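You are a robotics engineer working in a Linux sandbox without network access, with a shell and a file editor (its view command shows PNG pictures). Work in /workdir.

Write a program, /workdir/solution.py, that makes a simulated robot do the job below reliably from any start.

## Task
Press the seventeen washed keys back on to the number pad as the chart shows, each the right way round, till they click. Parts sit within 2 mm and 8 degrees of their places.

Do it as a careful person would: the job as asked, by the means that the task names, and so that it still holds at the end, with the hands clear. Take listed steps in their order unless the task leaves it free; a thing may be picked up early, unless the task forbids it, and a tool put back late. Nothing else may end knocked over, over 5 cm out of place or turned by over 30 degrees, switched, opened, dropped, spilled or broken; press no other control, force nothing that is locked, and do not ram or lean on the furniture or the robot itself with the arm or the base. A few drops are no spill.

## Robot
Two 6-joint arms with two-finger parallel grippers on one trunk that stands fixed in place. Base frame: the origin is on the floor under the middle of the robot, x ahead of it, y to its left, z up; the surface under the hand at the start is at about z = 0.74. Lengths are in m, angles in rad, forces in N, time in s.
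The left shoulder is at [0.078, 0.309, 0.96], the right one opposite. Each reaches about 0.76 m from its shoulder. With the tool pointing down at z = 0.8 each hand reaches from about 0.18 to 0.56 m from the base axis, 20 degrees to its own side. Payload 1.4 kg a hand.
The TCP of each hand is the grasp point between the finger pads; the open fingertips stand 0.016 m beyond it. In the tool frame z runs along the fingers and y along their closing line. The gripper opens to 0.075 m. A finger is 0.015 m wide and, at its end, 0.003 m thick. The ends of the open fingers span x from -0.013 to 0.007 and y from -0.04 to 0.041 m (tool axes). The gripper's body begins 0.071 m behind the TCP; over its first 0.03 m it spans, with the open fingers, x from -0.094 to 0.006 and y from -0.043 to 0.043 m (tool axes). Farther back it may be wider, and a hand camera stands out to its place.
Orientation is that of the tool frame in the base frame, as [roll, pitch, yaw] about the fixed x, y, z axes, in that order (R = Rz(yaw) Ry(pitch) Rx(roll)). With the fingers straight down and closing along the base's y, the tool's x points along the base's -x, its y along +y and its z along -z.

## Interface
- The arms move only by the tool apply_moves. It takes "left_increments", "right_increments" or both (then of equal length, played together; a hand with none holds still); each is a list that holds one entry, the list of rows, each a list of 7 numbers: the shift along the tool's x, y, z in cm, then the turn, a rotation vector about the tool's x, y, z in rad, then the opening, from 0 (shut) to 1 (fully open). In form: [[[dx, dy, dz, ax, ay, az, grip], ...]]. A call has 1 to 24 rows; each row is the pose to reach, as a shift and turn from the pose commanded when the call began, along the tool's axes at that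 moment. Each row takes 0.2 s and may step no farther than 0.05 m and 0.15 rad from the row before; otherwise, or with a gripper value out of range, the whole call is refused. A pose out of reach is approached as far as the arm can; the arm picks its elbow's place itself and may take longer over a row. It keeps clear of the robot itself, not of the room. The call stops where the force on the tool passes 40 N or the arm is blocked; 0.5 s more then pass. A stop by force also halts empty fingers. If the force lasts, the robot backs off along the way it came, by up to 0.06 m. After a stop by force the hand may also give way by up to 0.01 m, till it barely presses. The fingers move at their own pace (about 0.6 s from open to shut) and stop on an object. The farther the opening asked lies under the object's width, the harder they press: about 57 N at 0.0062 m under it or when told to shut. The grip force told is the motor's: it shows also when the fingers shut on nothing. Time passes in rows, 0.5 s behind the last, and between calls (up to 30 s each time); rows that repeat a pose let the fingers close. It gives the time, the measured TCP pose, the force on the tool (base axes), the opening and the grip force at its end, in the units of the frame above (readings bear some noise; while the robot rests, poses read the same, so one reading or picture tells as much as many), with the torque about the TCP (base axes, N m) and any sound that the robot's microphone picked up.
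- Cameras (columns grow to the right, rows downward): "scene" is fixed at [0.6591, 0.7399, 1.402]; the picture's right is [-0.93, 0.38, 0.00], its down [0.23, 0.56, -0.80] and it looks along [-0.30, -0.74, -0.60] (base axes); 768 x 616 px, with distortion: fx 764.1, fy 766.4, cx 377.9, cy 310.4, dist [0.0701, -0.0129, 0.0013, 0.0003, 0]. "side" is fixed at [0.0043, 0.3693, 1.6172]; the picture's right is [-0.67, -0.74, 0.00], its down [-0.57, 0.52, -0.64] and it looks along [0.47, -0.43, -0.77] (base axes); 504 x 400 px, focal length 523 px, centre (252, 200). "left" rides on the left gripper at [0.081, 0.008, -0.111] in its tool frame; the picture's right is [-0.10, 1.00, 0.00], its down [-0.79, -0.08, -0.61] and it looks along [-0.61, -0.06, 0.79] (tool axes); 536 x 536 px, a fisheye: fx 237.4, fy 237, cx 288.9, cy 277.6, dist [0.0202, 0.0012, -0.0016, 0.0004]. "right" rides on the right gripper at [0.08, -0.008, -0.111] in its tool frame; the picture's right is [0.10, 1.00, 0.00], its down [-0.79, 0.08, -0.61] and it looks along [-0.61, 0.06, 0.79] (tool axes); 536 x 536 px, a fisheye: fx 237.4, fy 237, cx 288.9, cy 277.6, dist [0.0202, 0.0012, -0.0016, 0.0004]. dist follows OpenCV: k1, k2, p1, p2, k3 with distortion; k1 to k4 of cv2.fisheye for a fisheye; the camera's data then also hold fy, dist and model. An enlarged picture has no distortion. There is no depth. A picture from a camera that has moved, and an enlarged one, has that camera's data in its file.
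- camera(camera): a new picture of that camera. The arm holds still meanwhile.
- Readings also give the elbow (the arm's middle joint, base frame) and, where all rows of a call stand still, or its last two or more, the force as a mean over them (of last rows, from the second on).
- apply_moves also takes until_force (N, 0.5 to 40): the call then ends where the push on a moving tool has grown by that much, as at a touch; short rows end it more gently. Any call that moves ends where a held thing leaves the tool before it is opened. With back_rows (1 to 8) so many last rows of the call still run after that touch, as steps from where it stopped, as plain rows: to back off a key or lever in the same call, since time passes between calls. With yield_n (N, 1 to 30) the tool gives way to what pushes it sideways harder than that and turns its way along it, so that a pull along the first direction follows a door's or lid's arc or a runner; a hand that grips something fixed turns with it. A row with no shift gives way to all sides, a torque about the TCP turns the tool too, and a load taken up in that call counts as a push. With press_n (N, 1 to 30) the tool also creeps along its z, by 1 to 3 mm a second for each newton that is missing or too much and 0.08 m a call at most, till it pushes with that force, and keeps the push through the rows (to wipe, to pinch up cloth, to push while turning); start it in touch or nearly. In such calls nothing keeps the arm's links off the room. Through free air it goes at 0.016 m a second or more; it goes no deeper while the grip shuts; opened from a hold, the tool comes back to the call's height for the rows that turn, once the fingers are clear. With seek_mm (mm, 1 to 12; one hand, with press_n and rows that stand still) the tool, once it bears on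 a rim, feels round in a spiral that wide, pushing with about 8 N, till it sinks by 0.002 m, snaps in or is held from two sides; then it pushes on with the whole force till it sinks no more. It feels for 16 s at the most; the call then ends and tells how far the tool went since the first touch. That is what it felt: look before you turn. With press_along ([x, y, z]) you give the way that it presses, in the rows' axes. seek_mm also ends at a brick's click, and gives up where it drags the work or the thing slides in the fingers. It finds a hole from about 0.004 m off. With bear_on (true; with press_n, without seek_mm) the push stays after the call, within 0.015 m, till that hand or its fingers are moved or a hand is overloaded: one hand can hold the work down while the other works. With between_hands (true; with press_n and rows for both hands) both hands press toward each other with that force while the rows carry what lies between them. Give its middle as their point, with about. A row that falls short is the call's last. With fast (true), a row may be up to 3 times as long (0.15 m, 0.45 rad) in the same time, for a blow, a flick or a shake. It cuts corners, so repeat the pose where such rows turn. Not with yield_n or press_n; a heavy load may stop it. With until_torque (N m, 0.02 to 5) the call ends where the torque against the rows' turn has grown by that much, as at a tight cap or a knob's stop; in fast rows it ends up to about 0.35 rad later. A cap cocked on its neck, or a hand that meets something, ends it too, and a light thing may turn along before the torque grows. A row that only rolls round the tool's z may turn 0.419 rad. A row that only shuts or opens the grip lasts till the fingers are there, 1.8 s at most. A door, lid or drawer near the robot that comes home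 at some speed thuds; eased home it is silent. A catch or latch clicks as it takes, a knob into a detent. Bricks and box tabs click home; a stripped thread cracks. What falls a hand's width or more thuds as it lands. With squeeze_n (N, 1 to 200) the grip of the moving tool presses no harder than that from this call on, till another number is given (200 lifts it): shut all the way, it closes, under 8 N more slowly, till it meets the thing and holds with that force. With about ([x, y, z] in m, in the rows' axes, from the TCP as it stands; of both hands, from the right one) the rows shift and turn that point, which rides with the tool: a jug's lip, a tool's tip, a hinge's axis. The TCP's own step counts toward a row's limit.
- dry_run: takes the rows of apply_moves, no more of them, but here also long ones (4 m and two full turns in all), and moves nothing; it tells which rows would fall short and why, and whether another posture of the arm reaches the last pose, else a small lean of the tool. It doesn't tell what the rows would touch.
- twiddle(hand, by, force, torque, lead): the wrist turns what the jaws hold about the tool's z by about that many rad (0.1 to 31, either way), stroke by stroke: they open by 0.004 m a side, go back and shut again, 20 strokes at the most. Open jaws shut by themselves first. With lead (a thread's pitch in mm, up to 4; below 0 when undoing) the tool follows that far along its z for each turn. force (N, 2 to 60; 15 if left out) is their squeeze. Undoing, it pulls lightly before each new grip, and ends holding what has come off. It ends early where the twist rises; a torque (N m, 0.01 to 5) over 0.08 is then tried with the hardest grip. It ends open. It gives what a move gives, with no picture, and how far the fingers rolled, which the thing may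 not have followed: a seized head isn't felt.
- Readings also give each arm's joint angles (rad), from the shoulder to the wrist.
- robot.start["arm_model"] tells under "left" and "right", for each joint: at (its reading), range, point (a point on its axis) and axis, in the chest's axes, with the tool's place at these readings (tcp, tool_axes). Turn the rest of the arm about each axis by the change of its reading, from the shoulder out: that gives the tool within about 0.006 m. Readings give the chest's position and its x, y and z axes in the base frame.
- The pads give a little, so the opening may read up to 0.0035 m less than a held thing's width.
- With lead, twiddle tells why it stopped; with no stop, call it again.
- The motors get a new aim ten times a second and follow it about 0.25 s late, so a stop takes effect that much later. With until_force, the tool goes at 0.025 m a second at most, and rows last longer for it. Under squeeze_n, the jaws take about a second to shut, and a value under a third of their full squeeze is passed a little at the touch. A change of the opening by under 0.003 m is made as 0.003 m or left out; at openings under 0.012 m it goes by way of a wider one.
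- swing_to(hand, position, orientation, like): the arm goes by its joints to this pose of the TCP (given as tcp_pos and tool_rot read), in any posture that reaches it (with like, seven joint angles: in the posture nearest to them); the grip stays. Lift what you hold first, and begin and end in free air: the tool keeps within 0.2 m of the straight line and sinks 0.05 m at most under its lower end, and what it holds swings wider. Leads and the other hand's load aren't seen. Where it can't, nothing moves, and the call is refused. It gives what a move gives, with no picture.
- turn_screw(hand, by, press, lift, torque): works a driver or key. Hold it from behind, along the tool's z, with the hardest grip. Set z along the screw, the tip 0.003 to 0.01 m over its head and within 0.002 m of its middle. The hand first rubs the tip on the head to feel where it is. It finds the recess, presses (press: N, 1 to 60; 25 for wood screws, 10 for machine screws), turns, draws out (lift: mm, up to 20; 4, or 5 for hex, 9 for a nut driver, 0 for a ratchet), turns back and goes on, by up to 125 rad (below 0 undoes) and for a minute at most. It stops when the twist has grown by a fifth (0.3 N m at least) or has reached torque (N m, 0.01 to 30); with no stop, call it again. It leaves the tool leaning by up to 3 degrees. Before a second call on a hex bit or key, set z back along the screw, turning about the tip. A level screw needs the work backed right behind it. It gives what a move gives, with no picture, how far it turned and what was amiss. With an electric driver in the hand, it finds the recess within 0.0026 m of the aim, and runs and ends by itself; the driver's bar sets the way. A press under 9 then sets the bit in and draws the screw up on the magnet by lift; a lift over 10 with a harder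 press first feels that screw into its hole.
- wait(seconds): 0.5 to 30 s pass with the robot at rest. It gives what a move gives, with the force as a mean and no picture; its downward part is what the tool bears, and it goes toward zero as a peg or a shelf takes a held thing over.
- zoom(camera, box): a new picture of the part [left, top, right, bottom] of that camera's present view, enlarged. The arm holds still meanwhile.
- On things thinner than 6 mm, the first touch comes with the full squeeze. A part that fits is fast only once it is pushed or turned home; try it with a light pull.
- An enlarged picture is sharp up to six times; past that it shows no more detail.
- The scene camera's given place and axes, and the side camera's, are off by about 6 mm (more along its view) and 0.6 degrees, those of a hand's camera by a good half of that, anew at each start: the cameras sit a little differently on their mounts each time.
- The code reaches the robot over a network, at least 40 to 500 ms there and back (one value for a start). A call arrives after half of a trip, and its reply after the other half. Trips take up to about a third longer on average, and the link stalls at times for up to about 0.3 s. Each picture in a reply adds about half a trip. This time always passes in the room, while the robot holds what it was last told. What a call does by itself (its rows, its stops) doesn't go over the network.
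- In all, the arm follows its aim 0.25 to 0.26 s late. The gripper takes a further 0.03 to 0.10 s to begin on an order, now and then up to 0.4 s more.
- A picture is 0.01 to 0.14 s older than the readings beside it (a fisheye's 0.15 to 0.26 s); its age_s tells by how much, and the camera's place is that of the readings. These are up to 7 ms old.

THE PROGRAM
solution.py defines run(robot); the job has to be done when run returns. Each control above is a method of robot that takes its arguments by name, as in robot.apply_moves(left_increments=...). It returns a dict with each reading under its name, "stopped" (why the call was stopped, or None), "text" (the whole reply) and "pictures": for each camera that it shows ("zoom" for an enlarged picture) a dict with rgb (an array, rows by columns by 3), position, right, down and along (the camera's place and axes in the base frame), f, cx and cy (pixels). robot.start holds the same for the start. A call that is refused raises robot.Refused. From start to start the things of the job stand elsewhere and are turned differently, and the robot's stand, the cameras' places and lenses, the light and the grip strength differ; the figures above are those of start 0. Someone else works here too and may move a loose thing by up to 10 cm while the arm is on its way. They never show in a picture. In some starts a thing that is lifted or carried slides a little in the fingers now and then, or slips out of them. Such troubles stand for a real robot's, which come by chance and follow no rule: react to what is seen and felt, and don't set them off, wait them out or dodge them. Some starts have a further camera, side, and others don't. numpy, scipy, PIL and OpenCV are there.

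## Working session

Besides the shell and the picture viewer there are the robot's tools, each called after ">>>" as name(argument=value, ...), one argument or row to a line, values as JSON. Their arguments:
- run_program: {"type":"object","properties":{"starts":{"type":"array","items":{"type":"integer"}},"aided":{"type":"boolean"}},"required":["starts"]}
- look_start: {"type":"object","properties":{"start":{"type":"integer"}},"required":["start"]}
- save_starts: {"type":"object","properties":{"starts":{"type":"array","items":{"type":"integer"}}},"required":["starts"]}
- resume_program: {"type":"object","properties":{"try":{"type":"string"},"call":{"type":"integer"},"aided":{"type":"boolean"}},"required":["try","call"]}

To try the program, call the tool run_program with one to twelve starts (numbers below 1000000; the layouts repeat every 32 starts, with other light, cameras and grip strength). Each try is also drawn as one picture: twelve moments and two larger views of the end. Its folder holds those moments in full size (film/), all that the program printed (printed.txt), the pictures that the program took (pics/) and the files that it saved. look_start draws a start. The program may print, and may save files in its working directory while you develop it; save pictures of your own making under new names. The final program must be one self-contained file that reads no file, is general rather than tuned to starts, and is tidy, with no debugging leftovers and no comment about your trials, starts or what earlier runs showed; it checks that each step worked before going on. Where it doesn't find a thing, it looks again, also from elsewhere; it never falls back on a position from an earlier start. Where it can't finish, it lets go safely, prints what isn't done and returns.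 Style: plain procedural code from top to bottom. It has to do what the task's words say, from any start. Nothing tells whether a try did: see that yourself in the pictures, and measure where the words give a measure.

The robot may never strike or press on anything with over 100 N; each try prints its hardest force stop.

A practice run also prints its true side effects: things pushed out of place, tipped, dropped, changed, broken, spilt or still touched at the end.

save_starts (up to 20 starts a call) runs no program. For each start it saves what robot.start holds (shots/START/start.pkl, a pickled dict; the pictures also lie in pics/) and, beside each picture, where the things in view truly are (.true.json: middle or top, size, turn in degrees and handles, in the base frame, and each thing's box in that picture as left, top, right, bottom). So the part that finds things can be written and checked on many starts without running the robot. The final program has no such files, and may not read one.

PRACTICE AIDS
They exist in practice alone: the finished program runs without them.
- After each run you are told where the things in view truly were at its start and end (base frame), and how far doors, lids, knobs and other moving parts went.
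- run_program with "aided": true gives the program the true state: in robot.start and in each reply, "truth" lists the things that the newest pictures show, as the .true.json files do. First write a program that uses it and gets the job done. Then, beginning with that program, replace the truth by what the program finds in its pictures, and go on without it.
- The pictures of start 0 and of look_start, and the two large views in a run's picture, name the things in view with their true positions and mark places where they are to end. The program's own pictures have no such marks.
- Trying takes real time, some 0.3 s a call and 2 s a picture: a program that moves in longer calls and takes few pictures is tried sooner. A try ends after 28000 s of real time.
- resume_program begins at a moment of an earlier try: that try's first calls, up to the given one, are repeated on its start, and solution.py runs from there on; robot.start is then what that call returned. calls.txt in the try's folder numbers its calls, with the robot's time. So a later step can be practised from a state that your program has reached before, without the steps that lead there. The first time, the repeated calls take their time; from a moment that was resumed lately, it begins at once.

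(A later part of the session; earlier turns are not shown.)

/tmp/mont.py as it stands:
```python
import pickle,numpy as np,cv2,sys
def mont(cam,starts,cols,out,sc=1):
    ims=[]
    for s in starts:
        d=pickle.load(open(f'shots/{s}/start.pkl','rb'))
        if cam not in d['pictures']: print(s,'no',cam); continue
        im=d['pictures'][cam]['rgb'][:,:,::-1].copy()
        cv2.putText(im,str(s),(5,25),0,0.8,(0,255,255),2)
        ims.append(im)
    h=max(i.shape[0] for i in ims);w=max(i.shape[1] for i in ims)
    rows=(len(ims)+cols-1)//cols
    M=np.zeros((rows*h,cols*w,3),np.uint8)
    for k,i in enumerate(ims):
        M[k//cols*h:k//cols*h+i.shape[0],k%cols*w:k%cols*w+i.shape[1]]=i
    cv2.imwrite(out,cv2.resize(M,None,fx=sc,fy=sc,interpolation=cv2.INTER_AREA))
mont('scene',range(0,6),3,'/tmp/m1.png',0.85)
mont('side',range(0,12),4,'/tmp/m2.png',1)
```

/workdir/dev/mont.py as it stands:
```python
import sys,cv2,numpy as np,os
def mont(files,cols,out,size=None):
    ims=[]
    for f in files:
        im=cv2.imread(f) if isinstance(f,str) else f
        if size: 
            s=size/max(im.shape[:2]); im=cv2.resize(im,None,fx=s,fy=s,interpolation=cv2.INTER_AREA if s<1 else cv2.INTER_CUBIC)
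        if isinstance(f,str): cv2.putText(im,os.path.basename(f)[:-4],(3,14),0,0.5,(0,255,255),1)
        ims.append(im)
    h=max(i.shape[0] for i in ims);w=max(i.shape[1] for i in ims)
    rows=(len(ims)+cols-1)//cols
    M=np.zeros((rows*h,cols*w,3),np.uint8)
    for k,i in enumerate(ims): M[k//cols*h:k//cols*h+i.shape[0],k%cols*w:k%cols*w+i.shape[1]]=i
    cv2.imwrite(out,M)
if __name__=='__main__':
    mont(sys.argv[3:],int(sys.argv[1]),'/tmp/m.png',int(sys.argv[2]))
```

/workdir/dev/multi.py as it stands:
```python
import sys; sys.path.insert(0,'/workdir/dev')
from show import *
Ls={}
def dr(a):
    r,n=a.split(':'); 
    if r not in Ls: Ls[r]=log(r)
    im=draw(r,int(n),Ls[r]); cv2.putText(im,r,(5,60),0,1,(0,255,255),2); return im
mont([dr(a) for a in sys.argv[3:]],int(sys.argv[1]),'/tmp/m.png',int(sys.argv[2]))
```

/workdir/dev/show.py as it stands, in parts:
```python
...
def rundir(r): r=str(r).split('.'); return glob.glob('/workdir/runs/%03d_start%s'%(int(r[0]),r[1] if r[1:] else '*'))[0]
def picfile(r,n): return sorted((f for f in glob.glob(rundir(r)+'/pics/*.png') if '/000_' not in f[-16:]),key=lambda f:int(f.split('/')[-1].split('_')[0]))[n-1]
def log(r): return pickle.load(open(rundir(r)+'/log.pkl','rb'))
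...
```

>>> run_program(
  starts=[128,129,130,131,132,133,134,135,136,137,138,140],
)

```text
start 128: the program crashed; ended at 4530 s after 2200 calls; force stops 0; side effects: none; picture: runs/027_start128/film.png
truly, at the start (base frame, m): blue key middle [0.481, -0.258, 0.747], turned -112.0 degrees; grey key middle [0.385, 0.198, 0.747], turned -81.0 degrees; grey key middle [0.489, 0.206, 0.747], turned -91.0 degrees; grey key middle [0.545, 0.21, 0.747], turned -62.0 degrees; white key middle [0.314, -0.128, 0.747], turned -107.0 degrees; white key middle [0.602, 0.057, 0.747], turned -128.0 degrees; white key middle [0.609, -0.242, 0.747], turned -104.0 degrees; grey key middle [0.382, 0.242, 0.747], turned -94.0 degrees; white key middle [0.662, -0.21, 0.747], turned -150.0 degrees; white key middle [0.549, 0.263, 0.747], turned -65.0 degrees; white key middle [0.46, 0.084, 0.747], turned -74.0 degrees; white key middle [0.479, -0.393, 0.747], turned -82.0 degrees; white key middle [0.456, -0.176, 0.747], turned -98.0 degrees; white key middle [0.386, -0.05, 0.747], turned -38.0 degrees; orange key middle [0.386, -0.236, 0.747], turned -95.0 degrees; white key middle [0.377, -0.285, 0.747], turned -14.0 degrees
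truly, at the end (base frame, m): blue key middle [0.522, -0.004, 0.778], turned -77.0 degrees; grey key middle [0.527, -0.022, 0.776], turned -76.0 degrees; grey key middle [0.531, -0.04, 0.774], turned -77.0 degrees; grey key middle [0.332, 0.132, 0.747], turned -48.0 degrees; white key middle [0.314, -0.128, 0.747], turned -107.0 degrees; white key middle [0.348, -0.009, 0.747], turned -90.0 degrees; white key middle [0.609, -0.242, 0.747], turned -104.0 degrees; grey key middle [0.382, 0.242, 0.747], turned -94.0 degrees; white key middle [0.662, -0.21, 0.747], turned -150.0 degrees; white key middle [0.549, 0.263, 0.747], turned -65.0 degrees; white key middle [0.46, 0.084, 0.747], turned -74.0 degrees; white key middle [0.479, -0.393, 0.747], turned -82.0 degrees; white key middle [0.457, -0.176, 0.747], turned -98.0 degrees; white key middle [0.386, -0.05, 0.747], turned -38.0 degrees; orange key middle [0.386, -0.236, 0.747], turned -95.0 degrees; white key middle [0.377, -0.285, 0.747], turned -14.0 degrees
call cap

start 129: the program ran to its end; ended at 1371 s after 804 calls; force stops 0; side effects: none; picture: runs/027_start129/film.png
truly, at the start (base frame, m): blue key middle [0.376, -0.145, 0.747], turned -73.0 degrees; grey key middle [0.507, 0.238, 0.747], turned -84.0 degrees; grey key middle [0.337, 0.234, 0.747], turned -78.0 degrees; grey key middle [0.618, 0.206, 0.747], turned -50.0 degrees; white key middle [0.509, -0.189, 0.747], turned -77.0 degrees; white key middle [0.555, 0.192, 0.747], turned -139.0 degrees; white key middle [0.655, -0.253, 0.747], turned -97.0 degrees; grey key middle [0.491, 0.321, 0.747], turned -64.0 degrees; white key middle [0.61, -0.212, 0.747], turned -119.0 degrees; white key middle [0.369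, 0.326, 0.747], turned -122.0 degrees; white key middle [0.396, 0.12, 0.747], turned -76.0 degrees; white key middle [0.475, -0.286, 0.747], turned -60.0 degrees; white key middle [0.574, -0.121, 0.747], turned -62.0 degrees; white key middle [0.433, -0.169, 0.747], turned -54.0 degrees; orange key middle [0.367, -0.201, 0.747], turned -108.0 degrees; white key middle [0.401, -0.1, 0.747], turned -7.0 degrees
truly, at the end (base frame, m): blue key middle [0.532, 0.048, 0.772], turned -91.0 degrees; grey key middle [0.532, 0.029, 0.772], turned -91.0 degrees; grey key middle [0.532, 0.01, 0.772], turned -91.0 degrees; grey key middle [0.532, -0.009, 0.772], turned -90.0 degrees; white key middle [0.513, 0.048, 0.772], turned -91.0 degrees; white key middle [0.513, 0.029, 0.772], turned -90.0 degrees; white key middle [0.513, 0.01, 0.772], turned -91.0 degrees; grey key middle [0.503, -0.009, 0.772], turned -90.0 degrees; white key middle [0.494, 0.049, 0.772], turned -90.0 degrees; white key middle [0.494, 0.029, 0.772], turned -90.0 degrees; white key middle [0.494, 0.01, 0.772], turned -90.0 degrees; white key middle [0.475, 0.049, 0.772], turned -90.0 degrees; white key middle [0.475, 0.03, 0.772], turned -90.0 degrees; white key middle [0.475, 0.011, 0.772], turned -91.0 degrees; orange key middle [0.465, -0.008, 0.772], turned -90.0 degrees; white key middle [0.456, 0.039, 0.772], turned -90.0 degrees
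All seventeen keys are home.

start 130: the program ran to its end; ended at 1792 s after 973 calls; force stops 0; side effects: none; picture: runs/027_start130/film.png
truly, at the start (base frame, m): blue key middle [0.364, -0.131, 0.747], turned -113.0 degrees; grey key middle [0.362, 0.091, 0.747], turned -86.0 degrees; grey key middle [0.361, 0.177, 0.747], turned -105.0 degrees; grey key middle [0.506, 0.176, 0.747], turned -78.0 degrees; white key middle [0.382, -0.065, 0.747], turned -55.0 degrees; white key middle [0.548, 0.104, 0.747], turned -81.0 degrees; white key middle [0.524, -0.389, 0.747], turned -42.0 degrees; grey key middle [0.425, 0.168, 0.747], turned -79.0 degrees; white key middle [0.564, -0.258, 0.747], turned -123.0 degrees; white key middle [0.303, 0.146, 0.747], turned -127.0 degrees; white key middle [0.492, 0.136, 0.747], turned -54.0 degrees; white key middle [0.392, -0.327, 0.747], turned -95.0 degrees; white key middle [0.446, -0.165, 0.747], turned -104.0 degrees; white key middle [0.555, -0.187, 0.747], turned -32.0 degrees; orange key middle [0.497, -0.349, 0.747], turned -89.0 degrees; white key middle [0.39, -0.176, 0.747], turned 25.0 degrees
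truly, at the end (base frame, m): blue key middle [0.532, -0.002, 0.772], turned -90.0 degrees; grey key middle [0.532, -0.021, 0.772], turned -90.0 degrees; grey key middle [0.532, -0.04, 0.772], turned 90.0 degrees; grey key middle [0.532, -0.059, 0.772], turned -90.0 degrees; white key middle [0.513, -0.002, 0.772], turned -91.0 degrees; white key middle [0.513, -0.021, 0.772], turned -90.0 degrees; white key middle [0.513, -0.04, 0.772], turned -90.0 degrees; grey key middle [0.503, -0.059, 0.772], turned -90.0 degrees; white key middle [0.494, -0.001, 0.772], turned -90.0 degrees; white key middle [0.494, -0.02, 0.772], turned -90.0 degrees; white key middle [0.494, -0.04, 0.772], turned -90.0 degrees; white key middle [0.475, -0.001, 0.772], turned -90.0 degrees; white key middle [0.475, -0.02, 0.772], turned -90.0 degrees; white key middle [0.475, -0.039, 0.772], turned -91.0 degrees; orange key middle [0.465, -0.058, 0.772], turned -90.0 degrees; white key middle [0.456, -0.011, 0.772], turned -90.0 degrees
All seventeen keys are home.

start 131: the program ran to its end; ended at 1541 s after 877 calls; force stops 0; side effects: none; picture: runs/027_start131/film.png
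truly, at the start (base frame, m): blue key middle [0.541, -0.197, 0.747], turned -75.0 degrees; grey key middle [0.427, 0.027, 0.747], turned -53.0 degrees; grey key middle [0.43, 0.085, 0.747], turned -90.0 degrees; grey key middle [0.531, 0.136, 0.747], turned -54.0 degrees; white key middle [0.387, -0.159, 0.747], turned -80.0 degrees; white key middle [0.53, 0.029, 0.747], turned -127.0 degrees; white key middle [0.569, -0.4, 0.747], turned -66.0 degrees; grey key middle [0.599, 0.24, 0.747], turned -98.0 degrees; white key middle [0.603, -0.197, 0.747], turned -140.0 degrees; white key middle [0.499, 0.239, 0.747], turned -97.0 degrees; white key middle [0.592, 0.043, 0.747], turned -53.0 degrees; white key middle [0.599, -0.443, 0.747], turned -89.0 degrees; white key middle [0.586, -0.266, 0.747], turned -99.0 degrees; white key middle [0.462, -0.217, 0.747], turned -55.0 degrees; orange key middle [0.44, -0.296, 0.747], turned -89.0 degrees; white key middle [0.544, -0.345, 0.747], turned 18.0 degrees
truly, at the end (base frame, m): blue key middle [0.582, -0.051, 0.772], turned -90.0 degrees; grey key middle [0.582, -0.07, 0.772], turned -89.0 degrees; grey key middle [0.582, -0.089, 0.772], turned -90.0 degrees; grey key middle [0.582, -0.108, 0.772], turned -90.0 degrees; white key middle [0.563, -0.051, 0.772], turned -90.0 degrees; white key middle [0.563, -0.07, 0.772], turned -90.0 degrees; white key middle [0.563, -0.089, 0.772], turned -90.0 degrees; grey key middle [0.553, -0.108, 0.772], turned -90.0 degrees; white key middle [0.544, -0.051, 0.772], turned -90.0 degrees; white key middle [0.543, -0.07, 0.772], turned -90.0 degrees; white key middle [0.543, -0.089, 0.772], turned -90.0 degrees; white key middle [0.524, -0.051, 0.772], turned -90.0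 degrees; white key middle [0.524, -0.07, 0.772], turned -90.0 degrees; white key middle [0.524, -0.089, 0.772], turned -90.0 degrees; orange key middle [0.515, -0.108, 0.772], turned -90.0 degrees; white key middle [0.505, -0.061, 0.772], turned -90.0 degrees
All seventeen keys are home.

start 132: the program ran to its end; ended at 1905 s after 1131 calls; force stops 0; side effects: none; picture: runs/027_start132/film.png
truly, at the start (base frame, m): blue key middle [0.319, -0.257, 0.747], turned -78.0 degrees; grey key middle [0.502, 0.132, 0.747], turned -49.0 degrees; grey key middle [0.426, 0.128, 0.747], turned -78.0 degrees; grey key middle [0.509, -0.012, 0.747], turned -29.0 degrees; white key middle [0.482, -0.33, 0.747], turned -118.0 degrees; white key middle [0.509, 0.071, 0.747], turned -94.0 degrees; white key middle [0.609, -0.388, 0.747], turned -98.0 degrees; grey key middle [0.597, 0.217, 0.747], turned -108.0 degrees; white key middle [0.645, -0.333, 0.747], turned 19.0 degrees; white key middle [0.304, 0.176, 0.747], turned -99.0 degrees; white key middle [0.462, 0.073, 0.747], turned -34.0 degrees; white key middle [0.424, -0.385, 0.747], turned -73.0 degrees; white key middle [0.56, -0.271, 0.747], turned -79.0 degrees; white key middle [0.385, -0.281, 0.747], turned -67.0 degrees; orange key middle [0.493, -0.431, 0.747], turned -113.0 degrees; white key middle [0.46, -0.236, 0.747], turned -7.0 degrees
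truly, at the end (base frame, m): blue key middle [0.532, -0.102, 0.772], turned -90.0 degrees; grey key middle [0.532, -0.121, 0.772], turned -89.0 degrees; grey key middle [0.532, -0.14, 0.772], turned -90.0 degrees; grey key middle [0.532, -0.159, 0.772], turned -90.0 degrees; white key middle [0.513, -0.102, 0.772], turned -90.0 degrees; white key middle [0.513, -0.121, 0.772], turned -90.0 degrees; white key middle [0.513, -0.14, 0.772], turned -90.0 degrees; grey key middle [0.503, -0.159, 0.772], turned -90.0 degrees; white key middle [0.494, -0.102, 0.772], turned -90.0 degrees; white key middle [0.494, -0.121, 0.772], turned -90.0 degrees; white key middle [0.494, -0.14, 0.772], turned -90.0 degrees; white key middle [0.475, -0.102, 0.772], turned -90.0 degrees; white key middle [0.475, -0.121, 0.772], turned -90.0 degrees; white key middle [0.474, -0.14, 0.772], turned -90.0 degrees; orange key middle [0.465, -0.159, 0.772], turned -90.0 degrees; white key middle [0.455, -0.112, 0.772], turned -90.0 degrees
All seventeen keys are home.

start 133: the program ran to its end; ended at 1370 s after 820 calls; force stops 0; side effects: none; picture: runs/027_start133/film.png
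truly, at the start (base frame, m): blue key middle [0.504, -0.231, 0.747], turned -129.0 degrees; grey key middle [0.551, 0.112, 0.747], turned -64.0 degrees; grey key middle [0.449, 0.086, 0.747], turned -46.0 degrees; grey key middle [0.494, 0.124, 0.747], turned -82.0 degrees; white key middle [0.452, -0.181, 0.747], turned -82.0 degrees; white key middle [0.625, 0.053, 0.747], turned -81.0 degrees; white key middle [0.549, -0.447, 0.747], turned -94.0 degrees; grey key middle [0.561, 0.16, 0.747], turned -104.0 degrees; white key middle [0.572, -0.242, 0.747], turned -138.0 degrees; white key middle [0.5, 0.184, 0.747], turned -102.0 degrees; white key middle [0.431, 0.037, 0.747], turned -70.0 degrees; white key middle [0.592, -0.408, 0.747], turned -81.0 degrees; white key middle [0.487, -0.285, 0.747], turned -41.0 degrees; white key middle [0.63, -0.21, 0.747], turned -33.0 degrees; orange key middle [0.434, -0.358, 0.747], turned -49.0 degrees; white key middle [0.538, -0.338, 0.747], turned 10.0 degrees
truly, at the end (base frame, m): blue key middle [0.582, -0.101, 0.772], turned -90.0 degrees; grey key middle [0.582, -0.12, 0.772], turned -90.0 degrees; grey key middle [0.582, -0.139, 0.772], turned -90.0 degrees; grey key middle [0.582, -0.158, 0.772], turned -90.0 degrees; white key middle [0.563, -0.101, 0.772], turned -90.0 degrees; white key middle [0.563, -0.12, 0.772], turned -90.0 degrees; white key middle [0.563, -0.139, 0.772], turned -90.0 degrees; grey key middle [0.553, -0.158, 0.772], turned -90.0 degrees; white key middle [0.544, -0.101, 0.772], turned -90.0 degrees; white key middle [0.544, -0.12, 0.772], turned -90.0 degrees; white key middle [0.544, -0.139, 0.772], turned -90.0 degrees; white key middle [0.525, -0.101, 0.772], turned -90.0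 degrees; white key middle [0.525, -0.12, 0.772], turned -90.0 degrees; white key middle [0.525, -0.139, 0.772], turned -90.0 degrees; orange key middle [0.515, -0.158, 0.772], turned -90.0 degrees; white key middle [0.506, -0.111, 0.772], turned -90.0 degrees
All seventeen keys are home.

start 134: the program ran to its end; ended at 1764 s after 870 calls; force stops 0; side effects: none; picture: runs/027_start134/film.png
truly, at the start (base frame, m): blue key middle [0.31, -0.129, 0.747], turned -133.0 degrees; grey key middle [0.6, 0.145, 0.747], turned -76.0 degrees; grey key middle [0.31, 0.185, 0.747], turned -50.0 degrees; grey key middle [0.566, 0.203, 0.747], turned -30.0 degrees; white key middle [0.437, -0.146, 0.747], turned -85.0 degrees; white key middle [0.431, 0.176, 0.747], turned -102.0 degrees; white key middle [0.51, -0.227, 0.747], turned -79.0 degrees; grey key middle [0.368, 0.148, 0.747], turned -125.0 degrees; white key middle [0.461, -0.252, 0.747], turned 168.0 degrees; white key middle [0.508, 0.179, 0.747], turned -95.0 degrees; white key middle [0.388, 0.101, 0.747], turned -32.0 degrees; white key middle [0.404, -0.303, 0.747], turned -88.0 degrees; white key middle [0.531, -0.129, 0.747], turned -52.0 degrees; white key middle [0.383, -0.178, 0.747], turned -64.0 degrees; orange key middle [0.385, -0.36, 0.747], turned -97.0 degrees; white key middle [0.606, -0.154, 0.747], turned -14.0 degrees
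truly, at the end (base frame, m): blue key middle [0.532, -0.002, 0.772], turned -90.0 degrees; grey key middle [0.532, -0.021, 0.772], turned -90.0 degrees; grey key middle [0.532, -0.04, 0.772], turned -90.0 degrees; grey key middle [0.532, -0.059, 0.772], turned -90.0 degrees; white key middle [0.513, -0.002, 0.772], turned -90.0 degrees; white key middle [0.513, -0.021, 0.772], turned -89.0 degrees; white key middle [0.513, -0.04, 0.772], turned -90.0 degrees; grey key middle [0.504, -0.059, 0.772], turned -90.0 degrees; white key middle [0.494, -0.002, 0.772], turned -90.0 degrees; white key middle [0.494, -0.021, 0.772], turned -89.0 degrees; white key middle [0.494, -0.04, 0.772], turned -90.0 degrees; white key middle [0.475, -0.002, 0.772], turned -90.0 degrees; white key middle [0.475, -0.021, 0.772], turned -90.0 degrees; white key middle [0.475, -0.04, 0.772], turned -90.0 degrees; orange key middle [0.466, -0.059, 0.772], turned -90.0 degrees; white key middle [0.456, -0.012, 0.772], turned -90.0 degrees
All seventeen keys are home.

start 135: the program ran to its end; ended at 1807 s after 886 calls; force stops 0; side effects: none; picture: runs/027_start135/film.png
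truly, at the start (base frame, m): blue key middle [0.506, -0.262, 0.747], turned -117.0 degrees; grey key middle [0.395, 0.212, 0.747], turned -42.0 degrees; grey key middle [0.326, 0.175, 0.747], turned -60.0 degrees; grey key middle [0.474, 0.083, 0.747], turned -53.0 degrees; white key middle [0.491, -0.147, 0.747], turned -88.0 degrees; white key middle [0.541, 0.141, 0.747], turned -101.0 degrees; white key middle [0.561, -0.332, 0.747], turned -59.0 degrees; grey key middle [0.544, 0.259, 0.747], turned -62.0 degrees; white key middle [0.443, -0.255, 0.747], turned -88.0 degrees; white key middle [0.374, 0.294, 0.747], turned -88.0 degrees; white key middle [0.547, 0.072, 0.747], turned -93.0 degrees; white key middle [0.413, -0.312, 0.747], turned -64.0 degrees; white key middle [0.614, -0.125, 0.747], turned 21.0 degrees; white key middle [0.375, -0.191, 0.747], turned -51.0 degrees; orange key middle [0.445, -0.381, 0.747], turned -88.0 degrees; white key middle [0.555, -0.166, 0.747], turned -32.0 degrees
truly, at the end (base frame, m): blue key middle [0.532, -0.001, 0.772], turned -90.0 degrees; grey key middle [0.532, -0.02, 0.772], turned -90.0 degrees; grey key middle [0.532, -0.039, 0.772], turned -90.0 degrees; grey key middle [0.532, -0.058, 0.772], turned -90.0 degrees; white key middle [0.513, -0.001, 0.772], turned -91.0 degrees; white key middle [0.513, -0.02, 0.772], turned -90.0 degrees; white key middle [0.512, -0.039, 0.772], turned -90.0 degrees; grey key middle [0.503, -0.058, 0.772], turned -89.0 degrees; white key middle [0.493, -0.001, 0.772], turned -90.0 degrees; white key middle [0.493, -0.02, 0.772], turned -90.0 degrees; white key middle [0.493, -0.039, 0.772], turned -90.0 degrees; white key middle [0.474, -0.001, 0.772], turned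 -90.0 degrees; white key middle [0.474, -0.02, 0.772], turned -90.0 degrees; white key middle [0.474, -0.039, 0.772], turned -90.0 degrees; orange key middle [0.465, -0.058, 0.772], turned -90.0 degrees; white key middle [0.455, -0.011, 0.772], turned -90.0 degrees
All seventeen keys are home.

start 136: the program ran to its end; ended at 1541 s after 904 calls; force stops 0; side effects: none; picture: runs/027_start136/film.png
truly, at the start (base frame, m): blue key middle [0.428, -0.249, 0.747], turned -114.0 degrees; grey key middle [0.498, 0.221, 0.747], turned -103.0 degrees; grey key middle [0.456, 0.184, 0.747], turned -104.0 degrees; grey key middle [0.612, 0.232, 0.747], turned -97.0 degrees; white key middle [0.323, -0.059, 0.747], turned -105.0 degrees; white key middle [0.523, 0.18, 0.747], turned -87.0 degrees; white key middle [0.525, -0.33, 0.747], turned -104.0 degrees; grey key middle [0.507, 0.284, 0.747], turned -89.0 degrees; white key middle [0.437, -0.209, 0.747], turned -126.0 degrees; white key middle [0.452, 0.245, 0.747], turned -90.0 degrees; white key middle [0.552, 0.082, 0.747], turned -65.0 degrees; white key middle [0.444, -0.341, 0.747], turned -49.0 degrees; white key middle [0.594, -0.203, 0.747], turned 6.0 degrees; white key middle [0.431, -0.139, 0.747], turned -100.0 degrees; orange key middle [0.55, -0.387, 0.747], turned -86.0 degrees; white key middle [0.384, -0.159, 0.747], turned 9.0 degrees
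truly, at the end (base frame, m): blue key middle [0.532, -0.001, 0.772], turned -90.0 degrees; grey key middle [0.532, -0.02, 0.772], turned -90.0 degrees; grey key middle [0.532, -0.039, 0.772], turned -90.0 degrees; grey key middle [0.532, -0.058, 0.772], turned -90.0 degrees; white key middle [0.513, -0.001, 0.772], turned -90.0 degrees; white key middle [0.513, -0.02, 0.772], turned -90.0 degrees; white key middle [0.513, -0.039, 0.772], turned -90.0 degrees; grey key middle [0.504, -0.059, 0.772], turned -90.0 degrees; white key middle [0.494, -0.001, 0.772], turned -90.0 degrees; white key middle [0.494, -0.02, 0.772], turned -90.0 degrees; white key middle [0.494, -0.04, 0.772], turned -90.0 degrees; white key middle [0.475, -0.001, 0.772], turned -89.0 degrees; white key middle [0.475, -0.021, 0.772], turned -90.0 degrees; white key middle [0.475, -0.04, 0.772], turned -90.0 degrees; orange key middle [0.466, -0.059, 0.772], turned -90.0 degrees; white key middle [0.456, -0.011, 0.772], turned -90.0 degrees
All seventeen keys are home.

start 137: the program ran to its end; ended at 1691 s after 969 calls; force stops 0; side effects: none; picture: runs/027_start137/film.png
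truly, at the start (base frame, m): blue key middle [0.324, -0.216, 0.747], turned -66.0 degrees; grey key middle [0.383, 0.099, 0.747], turned -40.0 degrees; grey key middle [0.546, 0.03, 0.747], turned -53.0 degrees; grey key middle [0.528, 0.147, 0.747], turned -36.0 degrees; white key middle [0.397, -0.161, 0.747], turned -52.0 degrees; white key middle [0.454, 0.031, 0.747], turned -84.0 degrees; white key middle [0.693, -0.26, 0.747], turned -39.0 degrees; grey key middle [0.494, 0.234, 0.747], turned -81.0 degrees; white key middle [0.433, -0.208, 0.747], turned -111.0 degrees; white key middle [0.358, 0.194, 0.747], turned -105.0 degrees; white key middle [0.37, 0.022, 0.747], turned -30.0 degrees; white key middle [0.514, -0.298, 0.747], turned -75.0 degrees; white key middle [0.615, -0.25, 0.747], turned -37.0 degrees; white key middle [0.558, -0.178, 0.747], turned -38.0 degrees; orange key middle [0.629, -0.373, 0.747], turned -53.0 degrees; white key middle [0.382, -0.239, 0.747], turned 21.0 degrees
truly, at the end (base frame, m): blue key middle [0.532, -0.051, 0.772], turned -90.0 degrees; grey key middle [0.532, -0.07, 0.772], turned -90.0 degrees; grey key middle [0.532, -0.089, 0.772], turned -90.0 degrees; grey key middle [0.532, -0.108, 0.772], turned -90.0 degrees; white key middle [0.513, -0.051, 0.772], turned -90.0 degrees; white key middle [0.513, -0.07, 0.772], turned -90.0 degrees; white key middle [0.513, -0.089, 0.772], turned -90.0 degrees; grey key middle [0.504, -0.108, 0.772], turned -90.0 degrees; white key middle [0.494, -0.051, 0.772], turned -90.0 degrees; white key middle [0.494, -0.07, 0.772], turned -90.0 degrees; white key middle [0.494, -0.089, 0.772], turned -90.0 degrees; white key middle [0.475, -0.051, 0.772], turned -90.0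 degrees; white key middle [0.475, -0.07, 0.772], turned -90.0 degrees; white key middle [0.475, -0.089, 0.772], turned -90.0 degrees; orange key middle [0.466, -0.108, 0.772], turned -90.0 degrees; white key middle [0.456, -0.061, 0.772], turned -90.0 degrees
All seventeen keys are home.

start 138: the program ran to its end; ended at 1620 s after 921 calls; force stops 0; side effects: none; picture: runs/027_start138/film.png
truly, at the start (base frame, m): blue key middle [0.338, -0.273, 0.747], turned -115.0 degrees; grey key middle [0.378, 0.118, 0.747], turned -92.0 degrees; grey key middle [0.501, -0.007, 0.747], turned -89.0 degrees; grey key middle [0.61, -0.015, 0.747], turned -36.0 degrees; white key middle [0.452, -0.317, 0.747], turned -86.0 degrees; white key middle [0.593, 0.055, 0.747], turned -127.0 degrees; white key middle [0.5, -0.33, 0.747], turned -103.0 degrees; grey key middle [0.489, 0.152, 0.747], turned -67.0 degrees; white key middle [0.58, -0.333, 0.747], turned 58.0 degrees; white key middle [0.333, 0.078, 0.747], turned -112.0 degrees; white key middle [0.557, -0.035, 0.747], turned -44.0 degrees; white key middle [0.359, -0.345, 0.747], turned -64.0 degrees; white key middle [0.434, -0.217, 0.747], turned -93.0 degrees; white key middle [0.554, -0.211, 0.747], turned -58.0 degrees; orange key middle [0.51, -0.421, 0.747], turned -63.0 degrees; white key middle [0.625, -0.239, 0.747], turned -31.0 degrees
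truly, at the end (base frame, m): blue key middle [0.532, -0.102, 0.772], turned -91.0 degrees; grey key middle [0.532, -0.121, 0.772], turned -90.0 degrees; grey key middle [0.532, -0.14, 0.772], turned -90.0 degrees; grey key middle [0.532, -0.159, 0.772], turned -90.0 degrees; white key middle [0.513, -0.102, 0.772], turned -90.0 degrees; white key middle [0.513, -0.121, 0.772], turned -90.0 degrees; white key middle [0.513, -0.14, 0.772], turned -90.0 degrees; grey key middle [0.503, -0.159, 0.772], turned -90.0 degrees; white key middle [0.494, -0.102, 0.772], turned -90.0 degrees; white key middle [0.494, -0.121, 0.772], turned -90.0 degrees; white key middle [0.494, -0.14, 0.772], turned -90.0 degrees; white key middle [0.475, -0.101, 0.772], turned -90.0 degrees; white key middle [0.475, -0.12, 0.772], turned -90.0 degrees; white key middle [0.475, -0.14, 0.772], turned -90.0 degrees; orange key middle [0.465, -0.159, 0.772], turned -90.0 degrees; white key middle [0.456, -0.111, 0.772], turned -90.0 degrees
All seventeen keys are home.

start 140: the program ran to its end; ended at 1764 s after 962 calls; force stops 0; side effects: none; picture: runs/027_start140/film.png
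truly, at the start (base frame, m): blue key middle [0.538, -0.203, 0.747], turned -74.0 degrees; grey key middle [0.55, 0.324, 0.747], turned -33.0 degrees; grey key middle [0.419, 0.318, 0.747], turned -84.0 degrees; grey key middle [0.681, 0.184, 0.747], turned -93.0 degrees; white key middle [0.43, -0.093, 0.747], turned -70.0 degrees; white key middle [0.499, 0.167, 0.747], turned -82.0 degrees; white key middle [0.646, -0.247, 0.747], turned -85.0 degrees; grey key middle [0.625, 0.387, 0.747], turned -52.0 degrees; white key middle [0.685, -0.083, 0.747], turned -86.0 degrees; white key middle [0.487, 0.354, 0.747], turned -127.0 degrees; white key middle [0.568, 0.21, 0.747], turned -57.0 degrees; white key middle [0.615, -0.161, 0.747], turned -97.0 degrees; white key middle [0.494, -0.091, 0.747], turned -31.0 degrees; white key middle [0.669, 0.037, 0.747], turned -71.0 degrees; orange key middle [0.554, -0.27, 0.747], turned -83.0 degrees; white key middle [0.487, -0.046, 0.747], turned -4.0 degrees
truly, at the end (base frame, m): blue key middle [0.582, 0.099, 0.772], turned -90.0 degrees; grey key middle [0.582, 0.08, 0.772], turned -90.0 degrees; grey key middle [0.582, 0.061, 0.772], turned -90.0 degrees; grey key middle [0.582, 0.042, 0.772], turned -90.0 degrees; white key middle [0.563, 0.099, 0.772], turned -90.0 degrees; white key middle [0.563, 0.08, 0.772], turned -90.0 degrees; white key middle [0.563, 0.061, 0.772], turned -90.0 degrees; grey key middle [0.553, 0.041, 0.772], turned -89.0 degrees; white key middle [0.544, 0.099, 0.772], turned -90.0 degrees; white key middle [0.544, 0.08, 0.772], turned -90.0 degrees; white key middle [0.544, 0.061, 0.772], turned -90.0 degrees; white key middle [0.525, 0.099, 0.772], turned -90.0 degrees; white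 key middle [0.525, 0.08, 0.772], turned -90.0 degrees; white key middle [0.525, 0.061, 0.772], turned -90.0 degrees; orange key middle [0.515, 0.041, 0.772], turned -90.0 degrees; white key middle [0.506, 0.089, 0.772], turned -90.0 degrees
All seventeen keys are home.
```

```bash
cd /workdir; python dev/story.py 027 | cut -c1-330; n=$(grep -n -m1 "PAD MOVED" runs/027_start128/dbg.txt | cut -d: -f1); sed -n "$((n-32)),$((n+14))p" runs/027_start128/dbg.txt | cut -c1-150
```

```text
128 Num chg77 SLIP scoop79:1 chg81 scoop83:18 >> heard pop SLIP moved@85 moved@85 moved@86 chg87- Num(t178) Num(t105) chg105- Num PNum /r / P/ P/ P/ P/ P/ P/ P/ P/ P/ P/ P/ P/ P/ P/ P/ P/ P/ P/ P/ P/ P/ P/ xr x Px Px Px Px Px Px Px Px Px Px Px Px Px Px Px Px Px Px Px Px Px Px -r >> left hand out of reach, app unseen@357 - moved@
129 Numr Num / x - 7r 7 8 9r 9 4r 4 5 6 + 1 2 3 0 Del Enter
130 Num / xr SLIP x(t104) chg109- xr x -r - 7 8 9 4 5r 5 6 +r + 1 2 3 SLIP aside@253 chg256- 3 0 Del Enter aside@292 Enter
131 Num unseen@54 Num / x -r - 7 8r 8 9 4 5r 5 6r 6 +r + 1 2 3 0r 0 Del Enter
132 Numr Num /r / x - 7 8r 8 9 4r 4 5r 5 6 unseen@198 6 +r + 1 2 3 0 Del Enter
133 Num /r / x -r - unseen@81 - 7 8r 8 9 4 5r 5 6 +r + 1 2 3 0 Del Enter
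134 Num / xr x -r - 7 8 9 4r 4 5 6 +r + 1 2 3 0 Del Enter
135 Num / xr x - 7 8 9 4 5r 5 6 +r + unseen@165 +r + 1 2 3 0 Del Enter
136 Num / xr x -r - aside@95 - 7r 7 8 aside@129 SLIP 8 9 4 5 6 aside@181 6 +r + 1 2r 2 3 0 Del Enter
137 Num / x -r - 7 8 9r 9 4 5r 5 6 +r + 1 2 3 0 Del Enterr Enter
138 Numr Num / x - 7 8r 8 9 4r 4 5 6 +r + 1 2 aside@199 2 3 0 Delr Del Enter
140 Numr Num aside@62 Num / unseen@74 / xr x - aside@100 - 7r 7 8 9r 9 aside@142 9 4r 4 5 6 + 1r 1 2r 2 3 0r 0 Del Enterr Enter
   see Num 67 [0.95, 0.94] (array([-0.3,  0.1, -0.4, -0.3, -0.6, -0. ]), 'z 739.0')
     trim 0 0.86 -> 0.86
   held 68 [0.85, 0.99] [-0.   0.5 -0.1  0.3  0.1 -0.1] 0.0144 [-0.  -1.5 10.3]
   held 69 [0.89, 0.97] [ 0.   0.  -0.1 -0.3 -0.  -0. ] 0.0144 [-0.  -1.6 10.4]
   over 69 [ 1.5 -5.2 15.6 -1.4 -0.6  0.2]
   held 70 [0.89, 1.0] [ 0.   0.1 -0.1 -0.1 -0.   0. ] 0.0144 [-0.1 -1.7 10.4]
   over 70 [-0.5 -0.4  7.  -0.  -0.   0. ]
     trim 3 3.42 -> 0.63
   held 71 [0.88, 0.83] [-0.  0. -0. -0.  0. -0.] 0.0144 [-0.  -1.8 10.5]
   over 71 [-1.3  1.7  7.6  0.5  0.1 -0.2]
     trim 2 1.17 -> 0.30
   held 72 [0.89, 0.98] [-0.  -0.  -0.   0.2  0.   0. ] 0.0144 [-0.1 -1.7 10.5]
   over 72 [ 0.1 -0.   1.7  0.3 -0.2 -0.2]
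     press 15 [0.89, -0.22, 12.39] snap 0.0144
   open 0.0144 0.0175 rose 12.9
   check 73 {'Num': inf}
   check 74 {'Num': inf}
   check 75 {'Num': inf}
   check 76 {'Num': inf}
  CHANGE 77 [4066] [-21.8  30.6  27.5] ('right', array([-0. ,  4.1,  3. ]))
     trim 2 2.62 -> 0.24
   >> STOP stopped in row 4 (right hand): the held thing left the tool; the commanded pose is now the measured one
  SCOOP 79 0.0008
   check 80 {'Num': inf}
  CHANGE 81 [4494] [-23.8  33.2  27.5] ('right', array([0. , 4.1, 3. ]))
     trim 4 4.20 -> 0.77
  SCOOP 83 0.0175
   (wide)
   held 84 [0.23, 0.25] True 0.0175 [0.  4.1 3. ]
  relay cost 2.1
   >> heard pop
   >> STOP stopped in row 10 (right hand): the held thing left the tool; the commanded pose is now the measured one
   PAD MOVED? 85 0 1 [-1.9 -4.2  4.  -9.9 -0.6 -1. ]
   PAD MOVED? 85 2 3 [ -2.6  -4.7   4.9 -10.1  -0.2  -0.9]
   PAD MOVED? 86 0 1 [-1.6 -4.8  3.4  6.   0.1 12.9]
   check 86 {'Num': inf}
  CHANGE 87 [] True None
  read 89 / 0.74 0.01 [445.1  31.1 740.2] -56
  fallen 89 (1, 1) 0.51 [455.9  34.2 749.3] 106
  read 90 - 0.54 0.24 [579.  -61.2 737.6] 88
  fallen 90 (1, 1) 0.23 [563.9 -63.2 749.5] 105
  read 91 / 0.58 0.13 [540.2  56.3 737. ] 125
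  fallen 91 (1, 1) 0.15 [532.4  53.1 750.4] 105
  read 93 7 0.50 0.14 [ 430.  -191.6  738.1] 52
  fallen 93 (1, 1) 0.76 [ 438.  -187.9  747.3] 178
  read 94 Enter 0.53 0.07 [457.1  32.  739.9] 14
  read 95 - 0.61 0.12 [548.  -76.6 740. ] 3
```

```bash
cd /workdir && sed -i "s/if '\/000_' not in f\[-16:\]/if f.endswith('zoom.png')/" dev/show.py; ls runs/027_start128/pics | sed 's/^[0-9]*_//' | sort | uniq -c; grep -B22 "see Num 67" runs/027_start128/dbg.txt | cut -c1-140; python dev/multi.py 3 500 27.128:73 27.128:74 27.128:78 27.128:83 27.128:84 27.128:85
```

```text
      1 left.json
      1 left.png
      1 right.json
      1 right.png
      1 scene.json
      1 scene.png
      1 side.json
      1 side.png
    567 zoom.json
    567 zoom.png
  read 35 Enter 0.87 1.00 [ 399.6 -231.7  738.5] -94
  read 36 1 0.97 0.95 [ 494.5 -387.1  740.8] -81
  read 39 + 0.98 0.58 [394.4 257.4 741.7] -93
  read 40 / 0.98 0.64 [398.3 212.9 740.5] 100
  read 41 5 0.99 0.78 [560.  279.3 744.2] -65
  read 52 / 0.66 0.12 [459.4  25.1 741. ] 119
  read 53 6 0.98 0.85 [473.1  99.3 744. ] -73
  read 54 Enter 0.53 0.12 [525.   42.7 739.1] -1
  read 56 7 0.98 0.62 [ 326.3 -117.   740. ] -106
  read 57 / 0.55 0.07 [493.8  51.1 739.7] -58
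  read 59 0 0.99 1.00 [ 390.8 -278.3  740.2] -13
   check 60 {}
  relay cost 2.9
  relay 8 left 38 [360.   0. 740.] -89 0
   see 8 62 [0.91, 1.0] (array([ 0.5,  0.5, -1.7, -0. , -0.6, -0.1]), 'z 739.9')
   see 8 63 [0.92, 0.86] (array([-0.5, -0.5, -1. ,  0.7, -0.3,  0.1]), 'z 738.9')
     trim 3 1.16 -> 0.88
   held 64 [0.73, 0.85] [0.1 0.2 0.1 0.  0.2 0.2] 0.0168 [-0.2 -5.   5.1]
KEY Num cost 1.4 ('right', 35) t 295.0 call 131 [ 494.9 -249.8  746.9] -111 0
   see Num 65 [0.96, 0.9] (array([ 1.4, -1.8, -0.6, -0.3, -0.4,  0.2]), 'z 739.2')
   see Num 66 [0.95, 0.86] (array([ 0.3, -0.5, -1.1, -0.4, -0.5, -0.1]), 'z 738.8')
     trim 8 7.81 -> 0.91
   see Num 67 [0.95, 0.94] (array([-0.3,  0.1, -0.4, -0.3, -0.6, -0. ]), 'z 739.0')
```

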